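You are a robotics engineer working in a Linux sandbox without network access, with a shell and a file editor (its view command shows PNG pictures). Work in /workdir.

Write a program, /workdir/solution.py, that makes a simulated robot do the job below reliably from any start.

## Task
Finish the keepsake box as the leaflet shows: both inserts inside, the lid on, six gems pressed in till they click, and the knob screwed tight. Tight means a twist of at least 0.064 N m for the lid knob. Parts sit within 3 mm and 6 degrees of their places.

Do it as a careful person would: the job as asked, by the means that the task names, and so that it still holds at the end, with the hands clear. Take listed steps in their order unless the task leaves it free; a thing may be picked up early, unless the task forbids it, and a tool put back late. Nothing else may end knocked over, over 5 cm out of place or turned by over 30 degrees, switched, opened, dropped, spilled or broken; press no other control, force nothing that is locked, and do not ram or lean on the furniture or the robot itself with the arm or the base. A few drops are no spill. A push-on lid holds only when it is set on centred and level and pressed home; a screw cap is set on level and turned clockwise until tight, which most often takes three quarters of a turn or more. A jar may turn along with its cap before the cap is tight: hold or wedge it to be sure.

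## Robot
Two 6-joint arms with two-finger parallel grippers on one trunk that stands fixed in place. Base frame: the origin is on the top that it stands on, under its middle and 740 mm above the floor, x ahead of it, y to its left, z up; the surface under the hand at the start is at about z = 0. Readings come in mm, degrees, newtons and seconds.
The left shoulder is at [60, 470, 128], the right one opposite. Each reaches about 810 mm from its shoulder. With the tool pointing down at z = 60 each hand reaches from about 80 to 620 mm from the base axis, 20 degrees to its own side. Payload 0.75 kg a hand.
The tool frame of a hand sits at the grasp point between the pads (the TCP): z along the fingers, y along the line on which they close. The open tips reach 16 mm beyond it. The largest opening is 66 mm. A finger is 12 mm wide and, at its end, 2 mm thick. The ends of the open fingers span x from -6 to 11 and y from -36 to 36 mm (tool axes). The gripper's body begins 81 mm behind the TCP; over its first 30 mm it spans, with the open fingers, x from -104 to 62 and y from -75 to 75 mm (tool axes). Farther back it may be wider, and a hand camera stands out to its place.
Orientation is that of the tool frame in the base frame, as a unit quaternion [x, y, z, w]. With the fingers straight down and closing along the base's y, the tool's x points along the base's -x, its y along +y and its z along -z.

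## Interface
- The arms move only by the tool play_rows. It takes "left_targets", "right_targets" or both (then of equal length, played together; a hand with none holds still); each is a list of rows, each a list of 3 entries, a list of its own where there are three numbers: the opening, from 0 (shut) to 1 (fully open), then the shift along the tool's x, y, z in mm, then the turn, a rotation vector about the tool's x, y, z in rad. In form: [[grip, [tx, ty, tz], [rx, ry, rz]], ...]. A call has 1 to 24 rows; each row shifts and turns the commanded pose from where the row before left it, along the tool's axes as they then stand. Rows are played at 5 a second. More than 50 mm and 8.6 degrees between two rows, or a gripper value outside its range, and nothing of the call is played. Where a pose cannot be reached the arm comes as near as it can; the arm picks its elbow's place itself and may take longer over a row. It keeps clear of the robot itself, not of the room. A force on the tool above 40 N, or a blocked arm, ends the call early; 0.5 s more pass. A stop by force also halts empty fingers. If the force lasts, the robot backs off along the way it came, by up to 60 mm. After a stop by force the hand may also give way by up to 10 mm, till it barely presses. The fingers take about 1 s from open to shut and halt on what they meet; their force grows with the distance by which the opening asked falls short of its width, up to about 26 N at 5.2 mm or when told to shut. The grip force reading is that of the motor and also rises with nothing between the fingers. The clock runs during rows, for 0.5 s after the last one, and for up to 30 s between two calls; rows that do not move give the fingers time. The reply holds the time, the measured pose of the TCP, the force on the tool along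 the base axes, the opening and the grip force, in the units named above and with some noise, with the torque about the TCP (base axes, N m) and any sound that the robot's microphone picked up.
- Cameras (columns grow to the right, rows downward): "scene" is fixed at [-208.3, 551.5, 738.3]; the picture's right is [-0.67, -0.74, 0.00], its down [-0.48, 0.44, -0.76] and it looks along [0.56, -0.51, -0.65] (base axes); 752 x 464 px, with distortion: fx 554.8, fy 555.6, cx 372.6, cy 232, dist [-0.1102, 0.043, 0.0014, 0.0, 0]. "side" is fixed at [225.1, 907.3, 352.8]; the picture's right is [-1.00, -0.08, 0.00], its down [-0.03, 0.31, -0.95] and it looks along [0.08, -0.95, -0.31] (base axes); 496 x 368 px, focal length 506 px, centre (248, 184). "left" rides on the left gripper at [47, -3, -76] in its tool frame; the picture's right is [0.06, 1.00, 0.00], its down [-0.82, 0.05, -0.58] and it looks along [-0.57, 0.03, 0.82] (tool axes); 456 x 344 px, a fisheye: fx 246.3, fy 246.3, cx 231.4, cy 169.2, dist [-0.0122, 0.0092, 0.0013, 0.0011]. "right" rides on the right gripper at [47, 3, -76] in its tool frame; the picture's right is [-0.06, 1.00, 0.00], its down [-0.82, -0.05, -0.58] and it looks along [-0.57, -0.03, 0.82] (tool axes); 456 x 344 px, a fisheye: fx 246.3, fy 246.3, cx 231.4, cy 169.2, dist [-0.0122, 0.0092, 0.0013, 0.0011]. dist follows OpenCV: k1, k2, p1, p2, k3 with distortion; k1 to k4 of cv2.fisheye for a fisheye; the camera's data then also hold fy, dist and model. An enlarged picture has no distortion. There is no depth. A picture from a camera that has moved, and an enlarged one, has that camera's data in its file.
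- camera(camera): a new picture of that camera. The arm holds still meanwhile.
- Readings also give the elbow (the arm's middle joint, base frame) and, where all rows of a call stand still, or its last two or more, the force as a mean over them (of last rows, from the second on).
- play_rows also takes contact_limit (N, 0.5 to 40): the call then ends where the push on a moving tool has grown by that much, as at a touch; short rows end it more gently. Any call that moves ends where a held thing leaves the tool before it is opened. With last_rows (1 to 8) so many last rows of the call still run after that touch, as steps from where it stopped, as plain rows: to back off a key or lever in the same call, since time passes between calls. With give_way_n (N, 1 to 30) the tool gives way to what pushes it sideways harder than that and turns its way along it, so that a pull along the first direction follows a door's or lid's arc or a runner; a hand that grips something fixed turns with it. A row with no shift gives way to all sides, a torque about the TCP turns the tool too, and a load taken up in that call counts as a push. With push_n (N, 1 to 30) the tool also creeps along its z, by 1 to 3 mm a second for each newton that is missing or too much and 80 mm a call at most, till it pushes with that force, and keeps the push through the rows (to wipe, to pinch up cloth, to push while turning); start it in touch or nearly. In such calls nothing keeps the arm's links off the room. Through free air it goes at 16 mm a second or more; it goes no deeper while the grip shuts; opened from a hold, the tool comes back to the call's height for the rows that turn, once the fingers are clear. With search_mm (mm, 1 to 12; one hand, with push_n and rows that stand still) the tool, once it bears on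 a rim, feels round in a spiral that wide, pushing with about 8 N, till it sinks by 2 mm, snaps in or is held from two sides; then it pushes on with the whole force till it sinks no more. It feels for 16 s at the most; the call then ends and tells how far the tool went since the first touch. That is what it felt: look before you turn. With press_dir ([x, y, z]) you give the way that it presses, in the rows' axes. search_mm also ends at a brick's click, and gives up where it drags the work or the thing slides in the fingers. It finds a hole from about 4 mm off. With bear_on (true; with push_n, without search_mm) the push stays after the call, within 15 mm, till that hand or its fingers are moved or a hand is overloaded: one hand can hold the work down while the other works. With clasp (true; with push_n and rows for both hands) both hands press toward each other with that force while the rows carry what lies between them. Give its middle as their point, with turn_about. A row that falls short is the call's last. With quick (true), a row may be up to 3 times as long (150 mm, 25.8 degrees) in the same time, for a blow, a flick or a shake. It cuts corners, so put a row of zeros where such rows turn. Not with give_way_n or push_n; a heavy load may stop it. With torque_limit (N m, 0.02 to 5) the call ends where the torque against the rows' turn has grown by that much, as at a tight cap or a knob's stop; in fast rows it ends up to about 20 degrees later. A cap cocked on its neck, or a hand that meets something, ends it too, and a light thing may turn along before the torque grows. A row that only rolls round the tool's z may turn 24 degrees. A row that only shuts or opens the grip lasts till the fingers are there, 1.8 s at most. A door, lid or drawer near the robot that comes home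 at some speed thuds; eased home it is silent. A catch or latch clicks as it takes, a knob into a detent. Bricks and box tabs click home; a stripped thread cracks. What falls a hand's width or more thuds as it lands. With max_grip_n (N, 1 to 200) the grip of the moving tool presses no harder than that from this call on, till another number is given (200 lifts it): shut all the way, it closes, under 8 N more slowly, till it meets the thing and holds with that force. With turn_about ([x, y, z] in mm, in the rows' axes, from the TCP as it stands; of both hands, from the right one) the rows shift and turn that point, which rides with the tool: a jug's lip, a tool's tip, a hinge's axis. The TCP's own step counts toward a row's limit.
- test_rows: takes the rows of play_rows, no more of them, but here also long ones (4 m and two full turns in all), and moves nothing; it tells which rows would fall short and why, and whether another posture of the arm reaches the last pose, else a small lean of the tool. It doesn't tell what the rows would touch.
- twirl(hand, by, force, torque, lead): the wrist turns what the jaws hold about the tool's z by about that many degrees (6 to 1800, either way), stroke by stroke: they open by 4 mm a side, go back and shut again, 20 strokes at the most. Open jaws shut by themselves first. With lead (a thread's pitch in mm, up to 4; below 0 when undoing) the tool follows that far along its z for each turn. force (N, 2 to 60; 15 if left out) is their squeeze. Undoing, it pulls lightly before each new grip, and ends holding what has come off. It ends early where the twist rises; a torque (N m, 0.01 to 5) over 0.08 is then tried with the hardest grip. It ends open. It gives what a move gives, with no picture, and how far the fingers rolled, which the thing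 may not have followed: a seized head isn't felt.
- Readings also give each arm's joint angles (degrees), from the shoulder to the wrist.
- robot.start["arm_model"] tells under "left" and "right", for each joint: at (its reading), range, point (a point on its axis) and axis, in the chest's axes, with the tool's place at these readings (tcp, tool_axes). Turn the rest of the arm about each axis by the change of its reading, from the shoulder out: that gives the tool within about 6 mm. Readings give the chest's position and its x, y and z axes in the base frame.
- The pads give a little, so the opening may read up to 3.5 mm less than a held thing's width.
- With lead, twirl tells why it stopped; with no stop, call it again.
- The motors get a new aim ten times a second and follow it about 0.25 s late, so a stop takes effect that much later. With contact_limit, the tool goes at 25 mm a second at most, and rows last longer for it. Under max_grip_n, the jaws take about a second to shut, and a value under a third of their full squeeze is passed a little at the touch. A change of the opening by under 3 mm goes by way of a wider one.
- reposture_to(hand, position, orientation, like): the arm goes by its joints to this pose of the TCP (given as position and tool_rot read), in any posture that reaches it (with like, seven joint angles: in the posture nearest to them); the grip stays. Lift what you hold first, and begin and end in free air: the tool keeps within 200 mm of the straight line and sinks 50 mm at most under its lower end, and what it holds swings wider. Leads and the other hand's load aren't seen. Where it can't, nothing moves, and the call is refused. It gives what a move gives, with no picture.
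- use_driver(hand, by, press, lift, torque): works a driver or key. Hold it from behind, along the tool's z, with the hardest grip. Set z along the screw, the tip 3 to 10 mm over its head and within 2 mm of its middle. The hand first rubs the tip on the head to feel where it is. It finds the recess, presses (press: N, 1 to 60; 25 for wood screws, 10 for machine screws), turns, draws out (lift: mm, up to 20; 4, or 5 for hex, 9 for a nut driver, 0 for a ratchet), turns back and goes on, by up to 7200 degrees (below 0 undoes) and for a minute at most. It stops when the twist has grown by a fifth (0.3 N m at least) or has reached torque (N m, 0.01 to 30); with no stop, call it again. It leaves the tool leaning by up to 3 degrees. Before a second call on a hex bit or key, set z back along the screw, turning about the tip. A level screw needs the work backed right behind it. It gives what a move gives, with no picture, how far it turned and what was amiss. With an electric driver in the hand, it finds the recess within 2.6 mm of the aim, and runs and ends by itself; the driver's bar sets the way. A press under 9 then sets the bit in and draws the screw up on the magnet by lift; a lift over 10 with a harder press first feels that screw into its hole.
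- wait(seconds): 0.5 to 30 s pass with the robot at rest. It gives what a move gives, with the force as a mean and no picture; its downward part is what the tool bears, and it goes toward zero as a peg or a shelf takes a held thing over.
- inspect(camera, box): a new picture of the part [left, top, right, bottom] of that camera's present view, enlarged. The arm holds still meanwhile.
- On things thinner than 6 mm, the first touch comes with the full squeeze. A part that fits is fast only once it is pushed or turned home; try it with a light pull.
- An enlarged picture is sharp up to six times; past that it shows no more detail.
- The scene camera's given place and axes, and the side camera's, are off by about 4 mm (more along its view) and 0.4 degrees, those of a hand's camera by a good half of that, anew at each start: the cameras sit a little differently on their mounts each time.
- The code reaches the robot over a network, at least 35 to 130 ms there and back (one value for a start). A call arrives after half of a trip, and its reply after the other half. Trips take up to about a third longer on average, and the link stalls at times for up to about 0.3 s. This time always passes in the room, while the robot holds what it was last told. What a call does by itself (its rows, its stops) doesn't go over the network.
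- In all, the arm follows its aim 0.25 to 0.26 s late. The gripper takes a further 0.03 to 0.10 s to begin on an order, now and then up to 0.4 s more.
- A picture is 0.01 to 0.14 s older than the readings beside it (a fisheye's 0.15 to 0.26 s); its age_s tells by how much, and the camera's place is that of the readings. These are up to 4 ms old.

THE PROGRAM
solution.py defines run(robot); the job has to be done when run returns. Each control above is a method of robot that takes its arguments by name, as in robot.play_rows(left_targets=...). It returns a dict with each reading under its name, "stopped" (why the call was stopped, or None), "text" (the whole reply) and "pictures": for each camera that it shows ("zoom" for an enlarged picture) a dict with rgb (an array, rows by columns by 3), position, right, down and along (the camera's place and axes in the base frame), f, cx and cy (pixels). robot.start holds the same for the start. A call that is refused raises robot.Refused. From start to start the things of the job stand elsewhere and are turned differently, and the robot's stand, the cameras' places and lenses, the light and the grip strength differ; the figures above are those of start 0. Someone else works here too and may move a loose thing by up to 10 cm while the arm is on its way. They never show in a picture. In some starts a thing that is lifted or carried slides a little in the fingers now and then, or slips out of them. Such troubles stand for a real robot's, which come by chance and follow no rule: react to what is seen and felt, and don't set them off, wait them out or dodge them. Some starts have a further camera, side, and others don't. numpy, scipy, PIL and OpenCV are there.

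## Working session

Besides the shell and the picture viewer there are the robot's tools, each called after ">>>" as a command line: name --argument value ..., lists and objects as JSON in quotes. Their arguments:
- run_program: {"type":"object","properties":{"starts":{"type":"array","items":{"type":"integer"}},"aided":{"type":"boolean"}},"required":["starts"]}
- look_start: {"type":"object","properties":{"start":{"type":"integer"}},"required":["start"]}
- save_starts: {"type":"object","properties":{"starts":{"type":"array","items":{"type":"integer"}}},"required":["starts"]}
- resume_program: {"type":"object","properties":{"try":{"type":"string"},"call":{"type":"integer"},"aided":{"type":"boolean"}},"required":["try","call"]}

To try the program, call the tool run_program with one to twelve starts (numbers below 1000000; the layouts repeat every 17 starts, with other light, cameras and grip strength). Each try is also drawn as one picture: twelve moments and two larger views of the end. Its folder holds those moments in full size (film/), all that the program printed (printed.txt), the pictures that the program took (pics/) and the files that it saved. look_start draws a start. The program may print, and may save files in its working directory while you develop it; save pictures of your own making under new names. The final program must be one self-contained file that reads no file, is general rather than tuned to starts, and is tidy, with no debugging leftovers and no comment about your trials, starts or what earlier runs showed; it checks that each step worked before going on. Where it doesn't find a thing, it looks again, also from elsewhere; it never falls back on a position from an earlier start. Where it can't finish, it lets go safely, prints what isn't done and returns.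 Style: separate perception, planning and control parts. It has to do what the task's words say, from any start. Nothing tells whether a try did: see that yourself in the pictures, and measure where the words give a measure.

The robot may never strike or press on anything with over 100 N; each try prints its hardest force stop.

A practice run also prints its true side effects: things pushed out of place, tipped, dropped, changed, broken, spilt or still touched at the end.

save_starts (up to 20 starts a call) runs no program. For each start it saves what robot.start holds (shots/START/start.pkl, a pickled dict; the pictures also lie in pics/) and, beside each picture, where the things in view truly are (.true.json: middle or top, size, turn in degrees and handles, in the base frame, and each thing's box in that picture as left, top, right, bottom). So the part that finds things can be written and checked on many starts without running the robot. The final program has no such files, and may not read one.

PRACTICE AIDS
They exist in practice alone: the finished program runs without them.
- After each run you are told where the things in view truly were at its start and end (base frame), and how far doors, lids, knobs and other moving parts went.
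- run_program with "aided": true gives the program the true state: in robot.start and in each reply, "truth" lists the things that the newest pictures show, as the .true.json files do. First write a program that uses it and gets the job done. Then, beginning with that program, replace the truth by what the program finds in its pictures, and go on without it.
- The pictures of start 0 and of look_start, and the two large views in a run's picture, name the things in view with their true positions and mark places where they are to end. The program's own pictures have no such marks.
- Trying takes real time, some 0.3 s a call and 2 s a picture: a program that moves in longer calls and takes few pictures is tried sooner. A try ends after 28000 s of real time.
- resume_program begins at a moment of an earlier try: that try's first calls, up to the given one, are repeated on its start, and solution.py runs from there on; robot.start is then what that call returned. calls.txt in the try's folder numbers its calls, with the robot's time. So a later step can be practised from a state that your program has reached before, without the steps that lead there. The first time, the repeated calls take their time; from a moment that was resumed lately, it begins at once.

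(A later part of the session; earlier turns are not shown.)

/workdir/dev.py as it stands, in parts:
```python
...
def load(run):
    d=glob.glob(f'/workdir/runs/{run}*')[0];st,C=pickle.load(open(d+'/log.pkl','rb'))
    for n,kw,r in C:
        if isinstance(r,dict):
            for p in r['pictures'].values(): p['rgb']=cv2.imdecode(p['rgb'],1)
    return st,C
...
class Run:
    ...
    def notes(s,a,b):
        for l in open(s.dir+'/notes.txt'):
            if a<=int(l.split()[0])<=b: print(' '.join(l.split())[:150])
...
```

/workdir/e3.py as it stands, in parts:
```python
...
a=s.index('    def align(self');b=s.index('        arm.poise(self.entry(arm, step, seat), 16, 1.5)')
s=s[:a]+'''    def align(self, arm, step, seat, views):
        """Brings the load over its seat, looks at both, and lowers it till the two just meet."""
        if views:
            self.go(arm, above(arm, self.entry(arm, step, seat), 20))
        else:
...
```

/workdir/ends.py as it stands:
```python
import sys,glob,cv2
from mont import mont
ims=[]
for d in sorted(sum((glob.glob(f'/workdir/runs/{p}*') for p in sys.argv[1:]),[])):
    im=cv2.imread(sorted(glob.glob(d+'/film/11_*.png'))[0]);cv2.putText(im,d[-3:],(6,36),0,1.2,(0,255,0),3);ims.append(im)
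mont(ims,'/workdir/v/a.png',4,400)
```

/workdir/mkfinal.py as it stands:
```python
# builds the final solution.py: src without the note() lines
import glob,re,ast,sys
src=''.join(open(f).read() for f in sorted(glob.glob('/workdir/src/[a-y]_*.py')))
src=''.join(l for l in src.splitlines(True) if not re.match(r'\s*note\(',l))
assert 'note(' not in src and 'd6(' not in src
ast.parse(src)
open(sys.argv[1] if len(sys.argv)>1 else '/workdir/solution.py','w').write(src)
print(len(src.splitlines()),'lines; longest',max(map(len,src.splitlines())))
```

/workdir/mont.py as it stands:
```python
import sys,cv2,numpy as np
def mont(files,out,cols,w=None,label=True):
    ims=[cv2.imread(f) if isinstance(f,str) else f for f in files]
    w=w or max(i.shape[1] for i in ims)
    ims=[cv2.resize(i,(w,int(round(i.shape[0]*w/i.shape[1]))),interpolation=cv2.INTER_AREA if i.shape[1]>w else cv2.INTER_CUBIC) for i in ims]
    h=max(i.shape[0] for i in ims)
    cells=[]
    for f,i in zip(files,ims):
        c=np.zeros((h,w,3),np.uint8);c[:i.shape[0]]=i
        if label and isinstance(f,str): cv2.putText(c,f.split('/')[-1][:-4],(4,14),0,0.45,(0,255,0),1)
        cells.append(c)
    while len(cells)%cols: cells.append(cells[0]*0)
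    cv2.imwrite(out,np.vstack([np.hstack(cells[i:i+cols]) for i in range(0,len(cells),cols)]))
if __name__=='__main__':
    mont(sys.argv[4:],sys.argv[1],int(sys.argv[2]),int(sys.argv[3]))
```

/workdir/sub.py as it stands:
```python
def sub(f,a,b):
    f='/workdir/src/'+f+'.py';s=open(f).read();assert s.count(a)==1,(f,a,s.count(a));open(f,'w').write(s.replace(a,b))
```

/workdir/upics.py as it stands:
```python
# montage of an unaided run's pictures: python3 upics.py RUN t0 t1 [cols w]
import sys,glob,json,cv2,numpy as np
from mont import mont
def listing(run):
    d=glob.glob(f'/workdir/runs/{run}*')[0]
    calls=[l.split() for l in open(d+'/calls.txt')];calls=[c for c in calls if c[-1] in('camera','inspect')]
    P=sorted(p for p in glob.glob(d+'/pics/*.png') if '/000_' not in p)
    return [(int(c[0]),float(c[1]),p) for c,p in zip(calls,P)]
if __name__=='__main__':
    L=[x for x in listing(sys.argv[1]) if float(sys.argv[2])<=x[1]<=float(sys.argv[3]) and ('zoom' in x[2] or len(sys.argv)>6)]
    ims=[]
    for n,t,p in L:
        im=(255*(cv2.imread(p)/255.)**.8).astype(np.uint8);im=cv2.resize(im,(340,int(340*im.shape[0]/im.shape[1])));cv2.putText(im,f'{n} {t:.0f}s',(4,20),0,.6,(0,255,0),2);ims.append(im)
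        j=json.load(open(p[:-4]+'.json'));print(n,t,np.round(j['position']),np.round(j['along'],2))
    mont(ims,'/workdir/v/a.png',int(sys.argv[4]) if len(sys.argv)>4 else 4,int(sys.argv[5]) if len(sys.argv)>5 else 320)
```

>>> run_program --starts '[441,442,443,444,445,446,447,448,449,450,451,452]'

```text
start 441: the program ran to its end; ended at 1687 s after 684 calls; force stops 0; side effects: none; picture: runs/046_start441/film.png
truly, at the start (base frame, mm): ring insert middle [167.0, 255.0, 20.0], turned -97.0 degrees; earring insert middle [356.0, -94.0, 19.0], turned -173.0 degrees; keepsake box lid middle [233.0, 397.0, 20.0], turned -153.0 degrees; oval gem middle [265.0, 97.0, 14.0], turned 17.0 degrees; oval gem middle [457.0, -202.0, 11.0], turned -123.0 degrees; square gem middle [428.0, 1.0, 14.0], turned 113.0 degrees; square gem middle [162.0, -16.0, 14.0], turned -39.0 degrees; round gem middle [392.0, -335.0, 6.0], turned -48.0 degrees; round gem middle [367.0, -291.0, 6.0], turned 180.0 degrees; lid knob middle [488.0, -153.0, 14.0], turned 173.0 degrees; keepsake box middle [320.0, 87.0, 28.0], turned -90.0 degrees; yellow oval gem middle [270.0, -123.0, 14.0], turned -70.0 degrees; keepsake box project board middle [300.0, 87.0, 4.0], turned -90.0 degrees; red square gem middle [215.0, -178.0, 14.0], turned -70.0 degrees; keepsake box leaflet middle [552.0, 109.0, 133.0], turned -90.0 degrees
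truly, at the end (base frame, mm): ring insert middle [318.0, 134.0, 26.0], turned -90.0 degrees; earring insert middle [318.0, 30.0, 25.0], turned -90.0 degrees; keepsake box lid middle [318.0, 82.0, 54.0], turned 90.0 degrees; oval gem middle [318.0, 118.0, 64.0], turned 89.0 degrees; oval gem middle [317.0, 46.0, 64.0], turned -89.0 degrees; square gem middle [318.0, 144.0, 64.0], turned 89.0 degrees; square gem middle [317.0, 20.0, 64.0], turned -90.0 degrees; round gem middle [317.0, -5.0, 64.0], turned 9.0 degrees; round gem middle [318.0, 169.0, 64.0], turned 120.0 degrees; lid knob middle [318.0, 82.0, 71.0], turned 63.0 degrees; pink t-shirt middle [276.0, 627.0, 32.0], its own corners (two of the hem, then the upper outer ends) [[190.0, 612.0, 2.0], [267.0, 631.0, 1.0], [324.0, 528.0, 1.0], [219.0, 700.0, 1.0]], the middle of its top edge [365.0, 599.0, 2.0], 20% lying open; red square gem middle [215.0, -178.0, 14.0], turned -70.0 degrees; yellow oval gem middle [270.0, -123.0, 14.0], turned -70.0 degrees; keepsake box middle [318.0, 82.0, 28.0], turned -90.0 degrees; keepsake box project board middle [300.0, 87.0, 4.0], turned -90.0 degrees
Fitting the knob: the knob slipped out of the fingers.
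The keepsake box is finished.

start 442: the program ran to its end; ended at 1531 s after 614 calls; force stops 0; side effects: none; picture: runs/046_start442/film.png
truly, at the start (base frame, mm): ring insert middle [264.0, 269.0, 20.0], turned -128.0 degrees; earring insert middle [213.0, -136.0, 19.0], turned 92.0 degrees; keepsake box lid middle [393.0, 331.0, 20.0], turned 109.0 degrees; oval gem middle [527.0, -203.0, 6.0], turned -135.0 degrees; oval gem middle [295.0, -22.0, 14.0], turned 38.0 degrees; square gem middle [210.0, -290.0, 14.0], turned -93.0 degrees; square gem middle [474.0, -224.0, 14.0], turned -24.0 degrees; round gem middle [229.0, 3.0, 14.0], turned -153.0 degrees; round gem middle [330.0, -104.0, 14.0], turned -132.0 degrees; lid knob middle [334.0, -392.0, 14.0], turned -29.0 degrees; yellow oval gem middle [320.0, -173.0, 14.0], turned -70.0 degrees; keepsake box middle [370.0, 37.0, 28.0], turned -90.0 degrees; keepsake box project board middle [350.0, 37.0, 4.0], turned -90.0 degrees; red square gem middle [265.0, -228.0, 14.0], turned -70.0 degrees; keepsake box leaflet middle [600.0, 37.0, 133.0], turned -90.0 degrees; pink t-shirt middle [326.0, 577.0, 32.0], its own corners (two of the hem, then the upper outer ends) [[240.0, 562.0, 2.0], [318.0, 581.0, 1.0], [374.0, 478.0, 1.0], [269.0, 650.0, 1.0]], the middle of its top edge [415.0, 549.0, 2.0], 20% lying open
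truly, at the end (base frame, mm): ring insert middle [365.0, 94.0, 26.0], turned -90.0 degrees; earring insert middle [367.0, -9.0, 25.0], turned 91.0 degrees; keepsake box lid middle [366.0, 42.0, 54.0], turned 91.0 degrees; oval gem middle [366.0, 6.0, 64.0], turned 92.0 degrees; oval gem middle [365.0, 78.0, 64.0], turned 91.0 degrees; square gem middle [366.0, -20.0, 64.0], turned -89.0 degrees; square gem middle [365.0, 104.0, 64.0], turned -179.0 degrees; round gem middle [365.0, 129.0, 64.0], turned -167.0 degrees; round gem middle [367.0, -45.0, 64.0], turned -96.0 degrees; lid knob middle [366.0, 42.0, 71.0], turned -19.0 degrees; red square gem middle [265.0, -228.0, 14.0], turned -70.0 degrees; pink t-shirt middle [326.0, 577.0, 32.0], its own corners (two of the hem, then the upper outer ends) [[240.0, 562.0, 2.0], [318.0, 581.0, 1.0], [374.0, 478.0, 1.0], [269.0, 650.0, 1.0]], the middle of its top edge [415.0, 549.0, 2.0], 20% lying open; yellow oval gem middle [320.0, -173.0, 14.0], turned -70.0 degrees; keepsake box middle [366.0, 43.0, 28.0], turned -89.0 degrees; keepsake box project board middle [350.0, 37.0, 4.0], turned -90.0 degrees
The keepsake box is finished.

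start 443: the program ran to its end; ended at 1334 s after 548 calls; force stops 0; side effects: none; picture: runs/046_start443/film.png
truly, at the start (base frame, mm): ring insert middle [278.0, 351.0, 20.0], turned 105.0 degrees; earring insert middle [167.0, -109.0, 16.0], turned 33.0 degrees; keepsake box lid middle [499.0, 360.0, 20.0], turned -1.0 degrees; oval gem middle [435.0, 14.0, 14.0], turned -30.0 degrees; oval gem middle [465.0, -88.0, 14.0], turned -12.0 degrees; square gem middle [294.0, -3.0, 14.0], turned 54.0 degrees; square gem middle [348.0, -74.0, 14.0], turned 145.0 degrees; round gem middle [239.0, 81.0, 14.0], turned 105.0 degrees; round gem middle [484.0, -263.0, 14.0], turned 2.0 degrees; lid knob middle [227.0, -10.0, 22.0], turned -21.0 degrees; yellow oval gem middle [320.0, -123.0, 14.0], turned -70.0 degrees; red square gem middle [265.0, -178.0, 14.0], turned -70.0 degrees; keepsake box middle [370.0, 87.0, 28.0], turned -90.0 degrees; keepsake box project board middle [350.0, 87.0, 4.0], turned -90.0 degrees; keepsake box leaflet middle [600.0, 87.0, 133.0], turned -90.0 degrees
truly, at the end (base frame, mm): ring insert middle [370.0, 142.0, 26.0], turned 89.0 degrees; earring insert middle [369.0, 39.0, 25.0], turned -91.0 degrees; keepsake box lid middle [369.0, 90.0, 54.0], turned -91.0 degrees; oval gem middle [370.0, 126.0, 64.0], turned -92.0 degrees; oval gem middle [369.0, 54.0, 64.0], turned 88.0 degrees; square gem middle [371.0, 152.0, 64.0], turned -1.0 degrees; square gem middle [368.0, 28.0, 64.0], turned 89.0 degrees; round gem middle [371.0, 177.0, 64.0], turned 102.0 degrees; round gem middle [367.0, 3.0, 64.0], turned 151.0 degrees; lid knob middle [369.0, 90.0, 71.0], turned -10.0 degrees; red square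 gem middle [265.0, -178.0, 14.0], turned -70.0 degrees; pink t-shirt middle [326.0, 627.0, 32.0], its own corners (two of the hem, then the upper outer ends) [[240.0, 612.0, 2.0], [317.0, 631.0, 1.0], [374.0, 528.0, 1.0], [269.0, 700.0, 1.0]], the middle of its top edge [415.0, 599.0, 2.0], 20% lying open; yellow oval gem middle [320.0, -123.0, 14.0], turned -70.0 degrees; keepsake box middle [369.0, 91.0, 28.0], turned -91.0 degrees; keepsake box project board middle [350.0, 87.0, 4.0], turned -90.0 degrees
The keepsake box is finished.

start 444: the program ran to its end; ended at 1333 s after 563 calls; force stops 0; side effects: none; picture: runs/046_start444/film.png
truly, at the start (base frame, mm): ring insert middle [224.0, 361.0, 20.0], turned 116.0 degrees; earring insert middle [186.0, -42.0, 19.0], turned 149.0 degrees; keepsake box lid middle [356.0, 384.0, 20.0], turned -74.0 degrees; oval gem middle [207.0, 269.0, 14.0], turned -180.0 degrees; oval gem middle [281.0, -292.0, 6.0], turned -41.0 degrees; square gem middle [96.0, -134.0, 6.0], turned 106.0 degrees; square gem middle [431.0, -258.0, 14.0], turned 49.0 degrees; round gem middle [421.0, 181.0, 14.0], turned 112.0 degrees; round gem middle [460.0, -185.0, 6.0], turned -171.0 degrees; lid knob middle [111.0, 87.0, 14.0], turned 93.0 degrees; yellow oval gem middle [270.0, -123.0, 14.0], turned -70.0 degrees; keepsake box middle [320.0, 87.0, 28.0], turned -90.0 degrees; red square gem middle [215.0, -178.0, 14.0], turned -70.0 degrees; keepsake box leaflet middle [555.0, 90.0, 133.0], turned -91.0 degrees; keepsake box project board middle [300.0, 87.0, 4.0], turned -90.0 degrees
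truly, at the end (base frame, mm): ring insert middle [322.0, 135.0, 26.0], turned 90.0 degrees; earring insert middle [322.0, 34.0, 25.0], turned -91.0 degrees; keepsake box lid middle [323.0, 84.0, 54.0], turned -91.0 degrees; oval gem middle [323.0, 120.0, 64.0], turned -91.0 degrees; oval gem middle [322.0, 48.0, 64.0], turned 89.0 degrees; square gem middle [324.0, 146.0, 64.0], turned -1.0 degrees; square gem middle [322.0, 22.0, 64.0], turned -91.0 degrees; round gem middle [324.0, 171.0, 64.0], turned 126.0 degrees; round gem middle [322.0, -3.0, 64.0], turned -92.0 degrees; lid knob middle [323.0, 84.0, 71.0], turned 104.0 degrees; pink t-shirt middle [276.0, 626.0, 32.0], its own corners (two of the hem, then the upper outer ends) [[191.0, 612.0, 2.0], [268.0, 630.0, 1.0], [324.0, 528.0, 1.0], [219.0, 700.0, 1.0]], the middle of its top edge [366.0, 599.0, 2.0], 20% lying open; red square gem middle [215.0, -178.0, 14.0], turned -70.0 degrees; yellow oval gem middle [270.0, -123.0, 14.0], turned -70.0 degrees; keepsake box middle [323.0, 84.0, 28.0], turned -90.0 degrees; keepsake box project board middle [300.0, 87.0, 4.0], turned -90.0 degrees
Fitting the right oval gem: the oval gem isn't where it was.
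The keepsake box is finished.

start 445: the program ran to its end; ended at 1532 s after 632 calls; force stops 0; side effects: none; picture: runs/046_start445/film.png
truly, at the start (base frame, mm): ring insert middle [218.0, 71.0, 20.0], turned 63.0 degrees; earring insert middle [264.0, -305.0, 19.0], turned 12.0 degrees; keepsake box lid middle [261.0, 245.0, 20.0], turned -23.0 degrees; oval gem middle [240.0, -166.0, 14.0], turned -29.0 degrees; oval gem middle [221.0, -71.0, 14.0], turned 149.0 degrees; square gem middle [145.0, 21.0, 6.0], turned 132.0 degrees; square gem middle [442.0, -145.0, 14.0], turned -155.0 degrees; round gem middle [115.0, -157.0, 6.0], turned -147.0 degrees; round gem middle [490.0, -276.0, 14.0], turned -92.0 degrees; lid knob middle [342.0, -220.0, 22.0], turned 117.0 degrees; keepsake box middle [370.0, 37.0, 28.0], turned -90.0 degrees; keepsake box project board middle [350.0, 37.0, 4.0], turned -90.0 degrees; yellow oval gem middle [320.0, -173.0, 14.0], turned -70.0 degrees; red square gem middle [265.0, -228.0, 14.0], turned -70.0 degrees; keepsake box leaflet middle [609.0, 1.0, 133.0], turned -90.0 degrees
truly, at the end (base frame, mm): ring insert middle [370.0, 87.0, 26.0], turned 91.0 degrees; earring insert middle [371.0, -17.0, 25.0], turned 91.0 degrees; keepsake box lid middle [370.0, 35.0, 54.0], turned -89.0 degrees; oval gem middle [370.0, -1.0, 64.0], turned 89.0 degrees; oval gem middle [369.0, 71.0, 64.0], turned -90.0 degrees; square gem middle [369.0, 97.0, 64.0], turned 89.0 degrees; square gem middle [370.0, -27.0, 64.0], turned -89.0 degrees; round gem middle [369.0, 122.0, 64.0], turned 123.0 degrees; round gem middle [371.0, -52.0, 64.0], turned -18.0 degrees; lid knob middle [370.0, 35.0,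 71.0], turned 83.0 degrees; red square gem middle [265.0, -228.0, 14.0], turned -70.0 degrees; pink t-shirt middle [326.0, 577.0, 32.0], its own corners (two of the hem, then the upper outer ends) [[240.0, 562.0, 2.0], [318.0, 581.0, 1.0], [374.0, 478.0, 1.0], [269.0, 650.0, 1.0]], the middle of its top edge [415.0, 549.0, 2.0], 20% lying open; yellow oval gem middle [320.0, -173.0, 14.0], turned -70.0 degrees; keepsake box middle [370.0, 35.0, 28.0], turned -89.0 degrees; keepsake box project board middle [350.0, 37.0, 4.0], turned -90.0 degrees
Fitting the left oval gem: the oval gem isn't where it was.
The keepsake box is finished.

start 446: the program ran to its end; ended at 1425 s after 580 calls; force stops 0; side effects: none; picture: runs/046_start446/film.png
truly, at the start (base frame, mm): ring insert middle [285.0, 319.0, 20.0], turned 148.0 degrees; earring insert middle [420.0, -400.0, 11.0], turned -49.0 degrees; keepsake box lid middle [269.0, 129.0, 20.0], turned 88.0 degrees; oval gem middle [292.0, 2.0, 14.0], turned 89.0 degrees; oval gem middle [227.0, -193.0, 14.0], turned 178.0 degrees; square gem middle [446.0, -67.0, 14.0], turned 139.0 degrees; square gem middle [205.0, 27.0, 14.0], turned 59.0 degrees; round gem middle [291.0, -394.0, 6.0], turned -90.0 degrees; round gem middle [259.0, -340.0, 6.0], turned 52.0 degrees; lid knob middle [219.0, -310.0, 22.0], turned -105.0 degrees; yellow oval gem middle [320.0, -173.0, 14.0], turned -70.0 degrees; red square gem middle [265.0, -228.0, 14.0], turned -70.0 degrees; keepsake box middle [370.0, 37.0, 28.0], turned -90.0 degrees; keepsake box project board middle [350.0, 37.0, 4.0], turned -90.0 degrees; keepsake box leaflet middle [605.0, 12.0, 133.0], turned -90.0 degrees
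truly, at the end (base frame, mm): ring insert middle [372.0, 84.0, 26.0], turned 92.0 degrees; earring insert middle [375.0, -20.0, 25.0], turned 92.0 degrees; keepsake box lid middle [374.0, 32.0, 54.0], turned 92.0 degrees; oval gem middle [372.0, 68.0, 64.0], turned 90.0 degrees; oval gem middle [375.0, -4.0, 64.0], turned -87.0 degrees; square gem middle [375.0, -30.0, 64.0], turned 92.0 degrees; square gem middle [372.0, 94.0, 64.0], turned 0.0 degrees; round gem middle [376.0, -55.0, 64.0], turned -25.0 degrees; round gem middle [371.0, 119.0, 64.0], turned 32.0 degrees; lid knob middle [374.0, 32.0, 71.0], turned -147.0 degrees; red square gem middle [265.0, -228.0, 14.0], turned -70.0 degrees; pink t-shirt middle [326.0, 576.0, 32.0], its own corners (two of the hem, then the upper outer ends) [[241.0, 562.0, 2.0], [318.0, 580.0, 1.0], [374.0, 478.0, 1.0], [269.0, 650.0, 1.0]], the middle of its top edge [416.0, 549.0, 2.0], 20% lying open; yellow oval gem middle [320.0, -173.0, 14.0], turned -70.0 degrees; keepsake box project board middle [350.0, 37.0, 4.0], turned -90.0 degrees; keepsake box middle [374.0, 32.0, 28.0], turned -88.0 degrees
The keepsake box is finished.

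start 447: the program ran to its end; ended at 1804 s after 711 calls; force stops 0; side effects: none; picture: runs/046_start447/film.png
truly, at the start (base frame, mm): ring insert middle [226.0, 63.0, 20.0], turned -74.0 degrees; earring insert middle [428.0, -386.0, 16.0], turned -2.0 degrees; keepsake box lid middle [433.0, 272.0, 20.0], turned 93.0 degrees; oval gem middle [275.0, -133.0, 14.0], turned -15.0 degrees; oval gem middle [243.0, -347.0, 14.0], turned -30.0 degrees; square gem middle [131.0, -57.0, 6.0], turned -3.0 degrees; square gem middle [432.0, 8.0, 14.0], turned 10.0 degrees; round gem middle [510.0, -293.0, 6.0], turned 135.0 degrees; round gem middle [556.0, -279.0, 6.0], turned 110.0 degrees; lid knob middle [417.0, -452.0, 14.0], turned -130.0 degrees; yellow oval gem middle [320.0, -223.0, 14.0], turned -70.0 degrees; keepsake box middle [370.0, -13.0, 28.0], turned -90.0 degrees; keepsake box project board middle [350.0, -13.0, 4.0], turned -90.0 degrees; red square gem middle [265.0, -278.0, 14.0], turned -70.0 degrees; keepsake box leaflet middle [602.0, 12.0, 133.0], turned -90.0 degrees
truly, at the end (base frame, mm): ring insert middle [370.0, 42.0, 26.0], turned -88.0 degrees; earring insert middle [374.0, -62.0, 25.0], turned 93.0 degrees; keepsake box lid middle [372.0, -9.0, 54.0], turned 93.0 degrees; oval gem middle [370.0, 27.0, 64.0], turned 93.0 degrees; oval gem middle [373.0, -45.0, 64.0], turned -88.0 degrees; square gem middle [375.0, -71.0, 64.0], turned 2.0 degrees; square gem middle [369.0, 53.0, 64.0], turned -87.0 degrees; round gem middle [376.0, -96.0, 64.0], turned -143.0 degrees; round gem middle [367.0, 78.0, 64.0], turned 154.0 degrees; lid knob middle [372.0, -9.0, 71.0], turned -82.0 degrees; red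 square gem middle [265.0, -278.0, 14.0], turned -70.0 degrees; pink t-shirt middle [326.0, 526.0, 32.0], its own corners (two of the hem, then the upper outer ends) [[241.0, 512.0, 2.0], [318.0, 530.0, 1.0], [374.0, 428.0, 1.0], [269.0, 600.0, 1.0]], the middle of its top edge [416.0, 499.0, 2.0], 20% lying open; yellow oval gem middle [320.0, -223.0, 14.0], turned -70.0 degrees
Fitting the left round gem: the fingers missed the round gem.
Fitting the right round gem: the fingers missed the round gem.
The keepsake box is finished.

start 448: the program ran to its end; ended at 1692 s after 694 calls; force stops 0; side effects: none; picture: runs/046_start448/film.png
truly, at the start (base frame, mm): ring insert middle [166.0, 253.0, 20.0], turned 69.0 degrees; earring insert middle [391.0, -307.0, 19.0], turned -73.0 degrees; keepsake box lid middle [316.0, 310.0, 20.0], turned 116.0 degrees; oval gem middle [140.0, 91.0, 8.0], turned -105.0 degrees; oval gem middle [99.0, -198.0, 6.0], turned 47.0 degrees; square gem middle [244.0, -359.0, 6.0], turned -11.0 degrees; square gem middle [333.0, -208.0, 14.0], turned -147.0 degrees; round gem middle [316.0, -103.0, 14.0], turned -60.0 degrees; round gem middle [218.0, -298.0, 14.0], turned 164.0 degrees; lid knob middle [167.0, -88.0, 22.0], turned 81.0 degrees; yellow oval gem middle [270.0, -173.0, 14.0], turned -70.0 degrees; keepsake box middle [320.0, 37.0, 28.0], turned -90.0 degrees; keepsake box project board middle [300.0, 37.0, 4.0], turned -90.0 degrees; red square gem middle [215.0, -228.0, 14.0], turned -70.0 degrees; keepsake box leaflet middle [554.0, 124.0, 133.0], turned -90.0 degrees
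truly, at the end (base frame, mm): ring insert middle [321.0, 91.0, 26.0], turned 90.0 degrees; earring insert middle [320.0, -13.0, 25.0], turned -90.0 degrees; keepsake box lid middle [321.0, 39.0, 54.0], turned 90.0 degrees; oval gem middle [321.0, 75.0, 64.0], turned -91.0 degrees; oval gem middle [320.0, 3.0, 64.0], turned -88.0 degrees; square gem middle [320.0, -23.0, 64.0], turned 90.0 degrees; square gem middle [321.0, 101.0, 64.0], turned 180.0 degrees; round gem middle [321.0, 126.0, 64.0], turned -149.0 degrees; round gem middle [320.0, -48.0, 64.0], turned -165.0 degrees; lid knob middle [321.0, 39.0, 71.0], turned 92.0 degrees; pink t-shirt middle [276.0, 576.0, 32.0], its own corners (two of the hem, then the upper outer ends) [[191.0, 562.0, 2.0], [268.0, 580.0, 1.0], [324.0, 478.0, 1.0], [219.0, 650.0, 1.0]], the middle of its top edge [366.0, 549.0, 2.0], 20% lying open; red square gem middle [215.0, -228.0, 14.0], turned -70.0 degrees; yellow oval gem middle [270.0, -173.0, 14.0], turned -70.0 degrees; keepsake box middle [320.0, 39.0, 28.0], turned -90.0 degrees; keepsake box project board middle [300.0, 37.0, 4.0], turned -90.0 degrees; keepsake box leaflet middle [554.0, 124.0, 133.0], turned -90.0 degrees
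Fitting the lid: the lid isn't where it was.
The keepsake box is finished.

start 449: the program ran to its end; ended at 1534 s after 625 calls; force stops 0; side effects: none; picture: runs/046_start449/film.png
truly, at the start (base frame, mm): ring insert middle [206.0, 394.0, 20.0], turned 38.0 degrees; earring insert middle [188.0, -282.0, 18.0], turned -139.0 degrees; keepsake box lid middle [354.0, 370.0, 20.0], turned -77.0 degrees; oval gem middle [155.0, 43.0, 14.0], turned 65.0 degrees; oval gem middle [247.0, -22.0, 14.0], turned -111.0 degrees; square gem middle [171.0, -202.0, 14.0], turned -30.0 degrees; square gem middle [197.0, 167.0, 14.0], turned 166.0 degrees; round gem middle [444.0, -251.0, 14.0], turned -178.0 degrees; round gem middle [254.0, 55.0, 14.0], turned 19.0 degrees; lid knob middle [344.0, -151.0, 22.0], turned -166.0 degrees; red square gem middle [215.0, -178.0, 14.0], turned -70.0 degrees; pink t-shirt middle [276.0, 626.0, 32.0], its own corners (two of the hem, then the upper outer ends) [[191.0, 612.0, 2.0], [268.0, 630.0, 1.0], [324.0, 528.0, 1.0], [219.0, 700.0, 1.0]], the middle of its top edge [366.0, 599.0, 2.0], 20% lying open; yellow oval gem middle [270.0, -123.0, 14.0], turned -70.0 degrees; keepsake box middle [320.0, 87.0, 28.0], turned -90.0 degrees; keepsake box project board middle [300.0, 87.0, 4.0], turned -90.0 degrees; keepsake box leaflet middle [556.0, 90.0, 133.0], turned -89.0 degrees
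truly, at the end (base frame, mm): ring insert middle [321.0, 136.0, 26.0], turned -89.0 degrees; earring insert middle [321.0, 34.0, 25.0], turned 91.0 degrees; keepsake box lid middle [321.0, 85.0, 54.0], turned -89.0 degrees; oval gem middle [321.0, 49.0, 64.0], turned 91.0 degrees; oval gem middle [320.0, 121.0, 64.0], turned -90.0 degrees; square gem middle [321.0, 23.0, 64.0], turned 0.0 degrees; square gem middle [320.0, 147.0, 64.0], turned -180.0 degrees; round gem middle [322.0, -2.0, 64.0], turned -136.0 degrees; round gem middle [320.0, 172.0, 64.0], turned -60.0 degrees; lid knob middle [321.0, 85.0, 71.0], turned 150.0 degrees; pink t-shirt middle [276.0, 626.0, 32.0], its own corners (two of the hem, then the upper outer ends) [[191.0, 612.0, 2.0], [268.0, 630.0, 1.0], [324.0, 528.0, 1.0], [219.0, 700.0, 1.0]], the middle of its top edge [366.0, 599.0, 2.0], 20% lying open; red square gem middle [215.0, -178.0, 14.0], turned -70.0 degrees; yellow oval gem middle [270.0, -123.0, 14.0], turned -70.0 degrees; keepsake box middle [321.0, 85.0, 28.0], turned -89.0 degrees; keepsake box project board middle [300.0, 87.0, 4.0], turned -90.0 degrees
Fitting the ring insert: the ring insert isn't where it was.
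The keepsake box is finished.

start 450: the program ran to its end; ended at 1596 s after 655 calls; force stops 0; side effects: none; picture: runs/046_start450/film.png
truly, at the start (base frame, mm): ring insert middle [403.0, 74.0, 20.0], turned -110.0 degrees; earring insert middle [152.0, -50.0, 19.0], turned -86.0 degrees; keepsake box lid middle [234.0, 360.0, 20.0], turned -88.0 degrees; oval gem middle [354.0, -190.0, 14.0], turned -77.0 degrees; oval gem middle [351.0, -62.0, 14.0], turned -154.0 degrees; square gem middle [409.0, -250.0, 14.0], turned -13.0 degrees; square gem middle [197.0, 107.0, 14.0], turned -179.0 degrees; round gem middle [208.0, -258.0, 14.0], turned 72.0 degrees; round gem middle [351.0, -299.0, 6.0], turned -11.0 degrees; lid knob middle [409.0, -81.0, 22.0], turned 69.0 degrees; yellow oval gem middle [270.0, -123.0, 14.0], turned -70.0 degrees; keepsake box middle [320.0, 87.0, 28.0], turned -90.0 degrees; keepsake box project board middle [300.0, 87.0, 4.0], turned -90.0 degrees; red square gem middle [215.0, -178.0, 14.0], turned -70.0 degrees; keepsake box leaflet middle [553.0, 87.0, 133.0], turned -89.0 degrees
truly, at the end (base frame, mm): ring insert middle [317.0, 139.0, 26.0], turned -90.0 degrees; earring insert middle [316.0, 36.0, 25.0], turned 90.0 degrees; keepsake box lid middle [317.0, 87.0, 54.0], turned -90.0 degrees; oval gem middle [317.0, 51.0, 64.0], turned 87.0 degrees; oval gem middle [317.0, 123.0, 64.0], turned -93.0 degrees; square gem middle [317.0, 25.0, 64.0], turned -90.0 degrees; square gem middle [318.0, 149.0, 64.0], turned 179.0 degrees; round gem middle [318.0, 174.0, 64.0], turned 40.0 degrees; round gem middle [317.0, 0.0, 64.0], turned -76.0 degrees; lid knob middle [317.0, 87.0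, 71.0], turned 34.0 degrees; pink t-shirt middle [276.0, 626.0, 32.0], its own corners (two of the hem, then the upper outer ends) [[191.0, 612.0, 2.0], [268.0, 630.0, 1.0], [324.0, 528.0, 1.0], [219.0, 700.0, 1.0]], the middle of its top edge [366.0, 599.0, 2.0], 20% lying open; red square gem middle [215.0, -178.0, 14.0], turned -70.0 degrees; yellow oval gem middle [270.0, -123.0, 14.0], turned -70.0 degrees; keepsake box middle [317.0, 87.0, 28.0], turned -90.0 degrees; keepsake box project board middle [300.0, 87.0, 4.0], turned -90.0 degrees
Fitting the left oval gem: the oval gem isn't where it was.
The keepsake box is finished.

start 451: the program ran to its end; ended at 1867 s after 757 calls; force stops 0; side effects: none; picture: runs/046_start451/film.png
truly, at the start (base frame, mm): ring insert middle [289.0, 309.0, 20.0], turned 59.0 degrees; earring insert middle [447.0, -366.0, 19.0], turned 90.0 degrees; keepsake box lid middle [402.0, 254.0, 20.0], turned 87.0 degrees; oval gem middle [268.0, -379.0, 12.0], turned 15.0 degrees; oval gem middle [268.0, -149.0, 14.0], turned -122.0 degrees; square gem middle [208.0, -247.0, 14.0], turned 27.0 degrees; square gem middle [531.0, -314.0, 6.0], turned -137.0 degrees; round gem middle [447.0, -43.0, 14.0], turned 52.0 degrees; round gem middle [153.0, -212.0, 6.0], turned 106.0 degrees; lid knob middle [313.0, -104.0, 22.0], turned 88.0 degrees; yellow oval gem middle [320.0, -223.0, 14.0], turned -70.0 degrees; keepsake box middle [370.0, -13.0, 28.0], turned -90.0 degrees; keepsake box project board middle [350.0, -13.0, 4.0], turned -90.0 degrees; red square gem middle [265.0, -278.0, 14.0], turned -70.0 degrees; keepsake box leaflet middle [605.0, -14.0, 133.0], turned -89.0 degrees
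truly, at the end (base frame, mm): ring insert middle [369.0, 37.0, 26.0], turned 89.0 degrees; earring insert middle [367.0, -66.0, 25.0], turned 89.0 degrees; keepsake box lid middle [367.0, -14.0, 54.0], turned 89.0 degrees; oval gem middle [366.0, -50.0, 64.0], turned -93.0 degrees; oval gem middle [368.0, 22.0, 64.0], turned -92.0 degrees; square gem middle [369.0, 48.0, 64.0], turned -1.0 degrees; square gem middle [366.0, -76.0, 64.0], turned -2.0 degrees; round gem middle [369.0, 73.0, 64.0], turned 55.0 degrees; round gem middle [365.0, -101.0, 64.0], turned 103.0 degrees; lid knob middle [367.0, -14.0, 71.0], turned 146.0 degrees; pink t-shirt middle [326.0, 526.0, 32.0], its own corners (two of the hem, then the upper outer ends) [[241.0, 512.0, 2.0], [318.0, 530.0, 1.0], [374.0, 428.0, 1.0], [269.0, 600.0, 1.0]], the middle of its top edge [416.0, 499.0, 2.0], 20% lying open; red square gem middle [265.0, -278.0, 14.0], turned -70.0 degrees; yellow oval gem middle [320.0, -223.0, 14.0], turned -70.0 degrees
The keepsake box is finished.

start 452: the program ran to its end; ended at 1769 s after 713 calls; force stops 0; side effects: none; picture: runs/046_start452/film.png
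truly, at the start (base frame, mm): ring insert middle [182.0, 256.0, 20.0], turned 105.0 degrees; earring insert middle [402.0, 15.0, 19.0], turned -97.0 degrees; keepsake box lid middle [302.0, 386.0, 20.0], turned 88.0 degrees; oval gem middle [316.0, -269.0, 14.0], turned -3.0 degrees; oval gem middle [160.0, -168.0, 14.0], turned 2.0 degrees; square gem middle [396.0, -130.0, 14.0], turned -47.0 degrees; square gem middle [265.0, -188.0, 14.0], turned 70.0 degrees; round gem middle [294.0, -346.0, 6.0], turned 23.0 degrees; round gem middle [171.0, 99.0, 14.0], turned -83.0 degrees; lid knob middle [446.0, -271.0, 22.0], turned 152.0 degrees; keepsake box middle [320.0, 87.0, 28.0], turned -90.0 degrees; yellow oval gem middle [270.0, -123.0, 14.0], turned -70.0 degrees; keepsake box project board middle [300.0, 87.0, 4.0], turned -90.0 degrees; red square gem middle [215.0, -178.0, 14.0], turned -70.0 degrees; keepsake box leaflet middle [559.0, 72.0, 133.0], turned -91.0 degrees; pink t-shirt middle [276.0, 626.0, 32.0], its own corners (two of the hem, then the upper outer ends) [[191.0, 612.0, 2.0], [268.0, 630.0, 1.0], [324.0, 528.0, 1.0], [219.0, 700.0, 1.0]], the middle of its top edge [366.0, 599.0, 2.0], 20% lying open
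truly, at the end (base frame, mm): ring insert middle [319.0, 139.0, 26.0], turned 89.0 degrees; earring insert middle [317.0, 36.0, 25.0], turned -91.0 degrees; keepsake box lid middle [319.0, 87.0, 54.0], turned 89.0 degrees; oval gem middle [318.0, 51.0, 64.0], turned 87.0 degrees; oval gem middle [320.0, 123.0, 64.0], turned 89.0 degrees; square gem middle [320.0, 149.0, 64.0], turned 89.0 degrees; square gem middle [318.0, 25.0, 64.0], turned 89.0 degrees; round gem middle [318.0, 0.0, 64.0], turned 68.0 degrees; round gem middle [321.0, 174.0, 64.0], turned -88.0 degrees; lid knob middle [319.0, 87.0, 71.0], turned -148.0 degrees; pink t-shirt middle [276.0, 626.0, 32.0], its own corners (two of the hem, then the upper outer ends) [[191.0, 612.0, 2.0], [268.0, 630.0, 1.0], [324.0, 528.0, 1.0], [219.0, 700.0, 1.0]], the middle of its top edge [366.0, 599.0, 2.0], 20% lying open; red square gem middle [215.0, -178.0, 14.0], turned -70.0 degrees; yellow oval gem middle [270.0, -123.0, 14.0], turned -70.0 degrees; keepsake box middle [319.0, 87.0, 28.0], turned -91.0 degrees; keepsake box project board middle [300.0, 87.0, 4.0], turned -90.0 degrees
The keepsake box is finished.
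```

```bash
cd /workdir; rm -f v/a.png && python3 ends.py 046; python3 - <<'E'
from upics import listing
import json,numpy as np
for n,t,p in listing('046_start447'):
    j=json.load(open(p[:-4]+'.json'))
    if j['position'][1]<-200 and j['position'][0]>380 and t>900 and 'zoom' in p: print(n,t,np.round(j['position']),np.round(j['along'],2))
E
```

```text
376 975.5 [ 467. -298.  151.] [ 0.58  0.15 -0.8 ]
378 982.3 [ 468. -297.  151.] [ 0.53  0.1  -0.84]
381 989.9 [ 467. -300.  119.] [ 0.6  0.1 -0.8]
419 1084.6 [ 537. -236.  150.] [ 0.14 -0.55 -0.82]
427 1112.3 [ 502. -493.   77.] [ 0.28  0.94 -0.17]
431 1130.2 [ 536. -246.  149.] [ 0.27 -0.46 -0.85]
434 1137.6 [ 536. -244.  121.] [ 0.3  -0.45 -0.84]
439 1145.7 [ 536. -244.  127.] [ 0.25 -0.47 -0.85]
499 1295.6 [ 476. -257.  149.] [ 0.4  -0.4  -0.83]
501 1306.1 [ 465. -270.  150.] [ 0.59 -0.15 -0.79]
504 1313.7 [ 460. -270.  114.] [ 0.64 -0.16 -0.75]
540 1408.6 [ 518. -246.  154.] [-0.14 -0.54 -0.83]
544 1424.3 [ 521. -510.   78.] [ 0.03  0.99 -0.17]
551 1446.9 [ 471. -289.  149.] [ 0.59 -0.01 -0.8 ]
553 1451.1 [ 472. -286.  116.] [ 0.62 -0.   -0.79]
559 1462.4 [ 466. -287.  130.] [ 0.55 -0.03 -0.83]
589 1532.9 [ 424. -406.  162.] [-0.15 -0.53 -0.84]
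```

View /workdir/v/a.png

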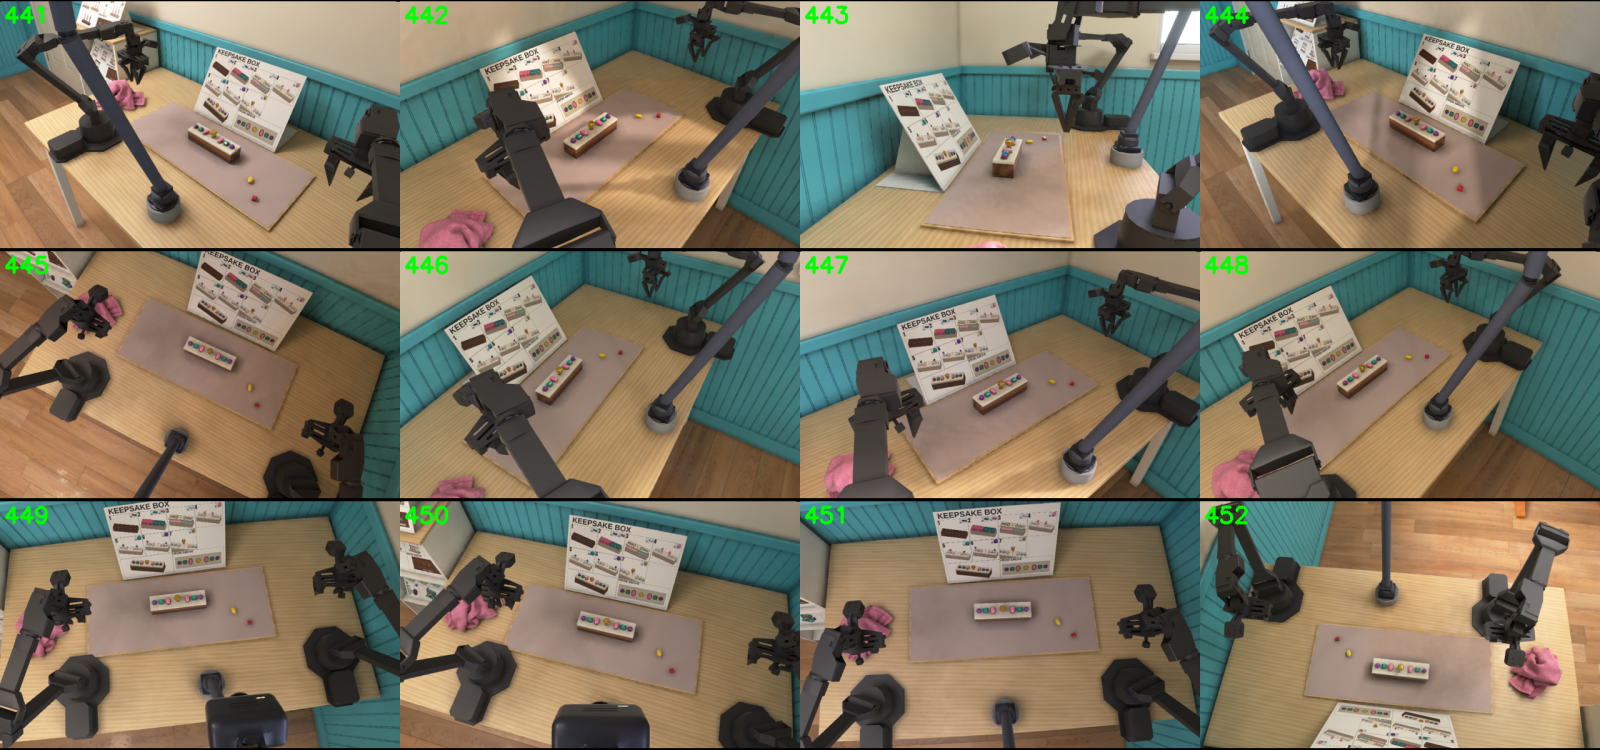

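```bash
cd /workdir && export OMP_NUM_THREADS=1 && rm -f v/a.png; python3 - <<'E'
from upics import *
ims=[]
for n,t,p in listing('046_start447'):
    if n in(376,378,381,419,427,431,434,439,499,501,504,540,544,551,553,559):
        im=(255*(cv2.imread(p)/255.)**.8).astype(np.uint8);im=cv2.resize(im,(340,int(340*im.shape[0]/im.shape[1])));cv2.putText(im,f'{n} {t:.0f}s',(4,20),0,.6,(0,255,0),2);ims.append(im)
mont(ims,'/workdir/v/a.png',4,300)
E
sed -n '376,392p;499,516p' runs/046_start447/calls.txt | tr '\n' '|'
```

```text
376 975.5 s inspect|377 982.2 s play_rows|378 982.3 s inspect|379 986.6 s play_rows|380 989.8 s play_rows|381 989.9 s inspect|382 992.0 s play_rows|383 993.8 s play_rows|384 995.4 s play_rows|385 998.0 s play_rows|386 1000.6 s play_rows|387 1005.3 s play_rows|388 1008.8 s play_rows|389 1008.9 s camera|390 1013.5 s play_rows|391 1013.6 s camera|392 1016.3 s play_rows|499 1295.6 s inspect|500 1306.0 s play_rows|501 1306.1 s inspect|502 1310.4 s play_rows|503 1313.6 s play_rows|504 1313.7 s inspect|505 1318.0 s play_rows|506 1321.2 s play_rows|507 1323.3 s play_rows|508 1325.1 s play_rows|509 1326.7 s play_rows|510 1329.2 s play_rows|511 1332.0 s play_rows|512 1336.7 s play_rows|513 1342.0 s play_rows|514 1342.1 s camera|515 1346.5 s play_rows|516 1346.7 s camera|
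```

View /workdir/v/a.png

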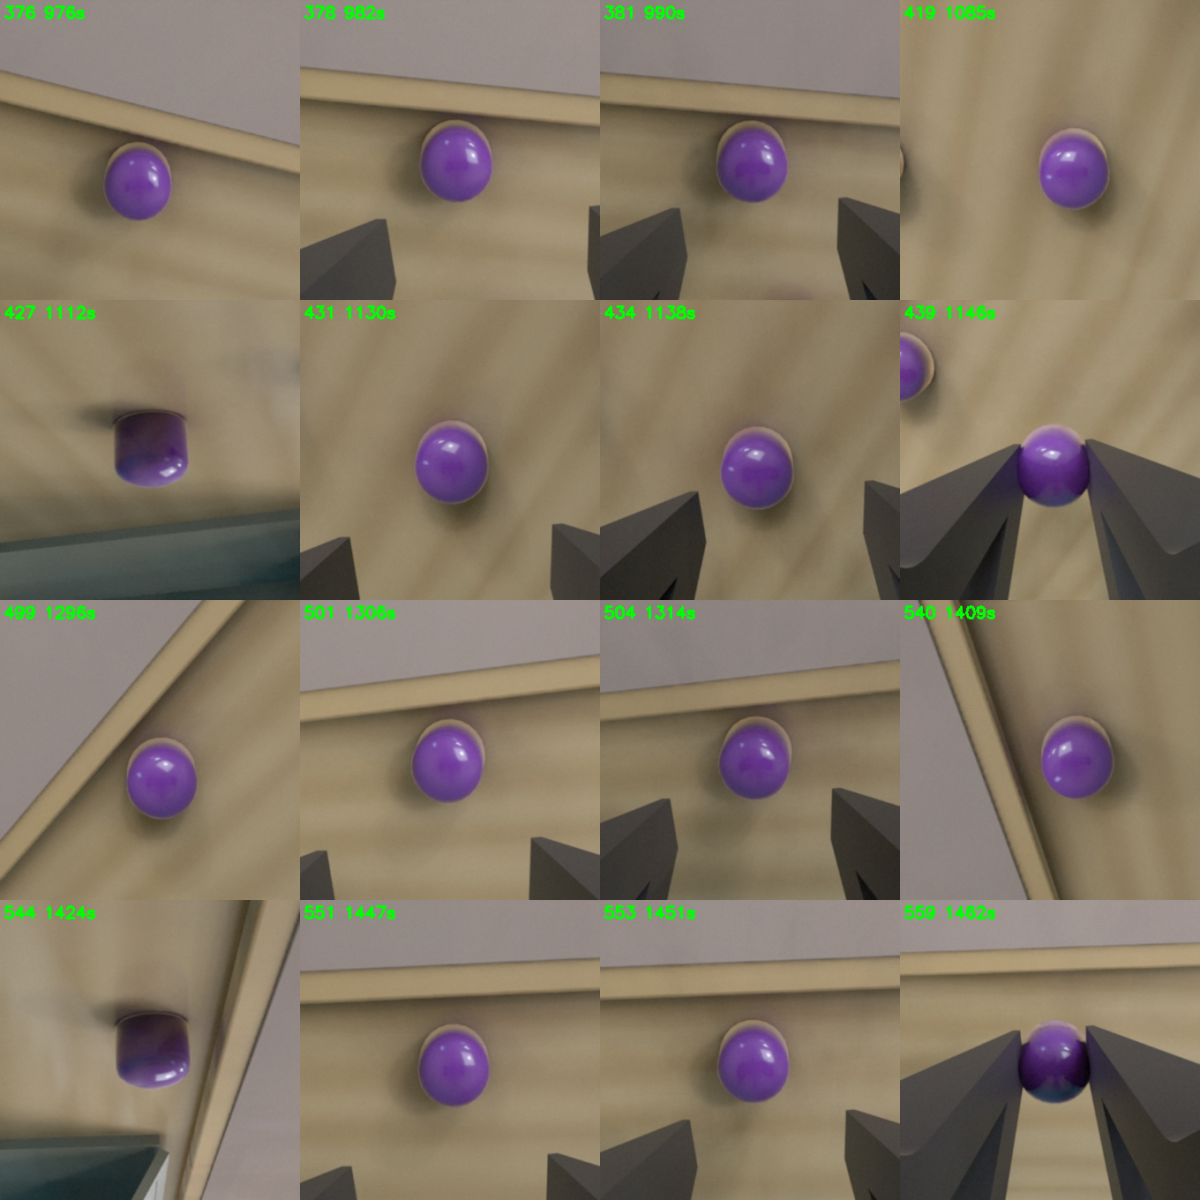

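```bash
cd /workdir && export OMP_NUM_THREADS=1 && python3 - <<'E'
import glob,numpy as np
for d in sorted(glob.glob('runs/043_*')):
    R=[l.split() for l in open(d+'/notes.txt') if l.split()[1]=='roll']
    if R: t=np.array([float(w[3]) for w in R]);print(d[-3:],'usual %.3f'%np.median(t),'last three above it',np.round(t[-3:]-np.median(t),3))
E
grep -n "#" solution.py | grep -v "=====" | cut -c1-140; sed -n 1,22p solution.py
```

```text
151 usual 0.110 last three above it [0.27 0.26 0.2 ]
188 usual 0.140 last three above it [0.08 0.29 0.25]
194 usual 0.140 last three above it [0.08 0.1  0.19]
203 usual 0.160 last three above it [0.1  0.14 0.28]
303 usual 0.090 last three above it [0.09 0.07 0.3 ]
330 usual 0.140 last three above it [0.11 0.06 0.22]
344 usual 0.150 last three above it [0.18 0.06 0.27]
371 usual 0.090 last three above it [0.13 0.24 0.25]
422 usual 0.090 last three above it [0.24 0.18 0.07]
426 usual 0.130 last three above it [0.08 0.07 0.13]
18:# Geometry: poses are 4x4 matrices, lengths are mm, angles are degrees unless said so
170:# Perception: cameras, and fitting a part's outline to the edges in pictures
417:# Perception: the parts. Each has its origin in the middle of its foot, x along its length
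699:# Perception: where the hands and their cameras truly are
770:# Perception: searching the table for things by their colour and footprint
773:# Colours as log(red / green), log(blue / green) and log brightness, less those of the board
898:# Perception: what is where, and how a loose part lies
907:# Walls may stand at the edges of the table, which lie so far from the middle of the board
910:# Points in the box's long walls, in a seated insert's frame, which only an insert that stands proud covers
913:ONTO_SHOULDER = turn("x", 43)  # an oval gem can rest so far rolled on from its side, on the edge of its crown
1196:# Planning: what goes where, by which hand and grasp, and from where to look
1213:# An insert is let go while the fingertips are still well above the box's rim: lower down, they get wedged beside it.
1214:# The ring insert hangs about 3 mm lower than its soft outline tells.
1592:# Control: one arm
1608:    SHOULDER_LAG = 0.0016  # degrees for each mm of reach
1609:    ROLL_FRICTION = 0.12  # N m
1610:    YIELD = np.array([0, 0.216, 0.252, 0, 0, 0])  # degrees for each newton on a lever of 1 m
1822:# Control: looking, carrying and fitting
1826:# A gem's near wall mirrors the ground, so its outline lies this much too far from the hand's camera
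2141:# The job
"""Finishes the keepsake box: both inserts in, the lid on, six gems clicked home and the knob screwed tight.

Perception  finds things by colour in the hands' pictures and fits their outlines; it also calibrates the arms.
Planning    chooses hands, grasps, stopovers (to hand a part across or turn it upright), vantages and routes.
Control     moves the soft arms closely and carries out each step, checked by sight, sound or twist.
"""

from functools import cached_property
from itertools import islice

import cv2
import numpy as np
from scipy import ndimage
from scipy.spatial import ConvexHull
from scipy.spatial.transform import Rotation

# ======================================================================================
# Geometry: poses are 4x4 matrices, lengths are mm, angles are degrees unless said so
# ======================================================================================

UP = np.array([0.0, 0.0, 1.0])
```

```bash
cd /workdir && export OMP_NUM_THREADS=1 && python3 - <<'E'
from sub import sub
sub('k_plan','''                cost = slant / 8 + max(10 - room, 0) / 2 + (max(7 - gap, 0) + higher) * 0.6 + abs(along) / 10 + grasp.width / 5
''','''                makeshift = (max(7 - gap, 0) + higher) * 0.6 + abs(along) / 10
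                cost = slant / 8 + max(10 - room, 0) / 2 + makeshift + grasp.width / 5
''')
E
python3 mkfinal.py && python3 undef.py solution.py | grep -v "unused local"; awk 'length>126' solution.py; grep -n "note(\|d6\|truth\|open(" solution.py; cp solution.py final_v47.py; rm -rf src_v47; cp -r src src_v47; python3 -c "import solution"; diff final_v46.py final_v47.py
```

```text
2199 lines; longest 126
unused globals {'run'}
unused methods []
unused attrs set()
1320c1320,1321
<                 cost = slant / 8 + max(10 - room, 0) / 2 + (max(7 - gap, 0) + higher) * 0.6 + abs(along) / 10 + grasp.width / 5
---
>                 makeshift = (max(7 - gap, 0) + higher) * 0.6 + abs(along) / 10
>                 cost = slant / 8 + max(10 - room, 0) / 2 + makeshift + grasp.width / 5
```

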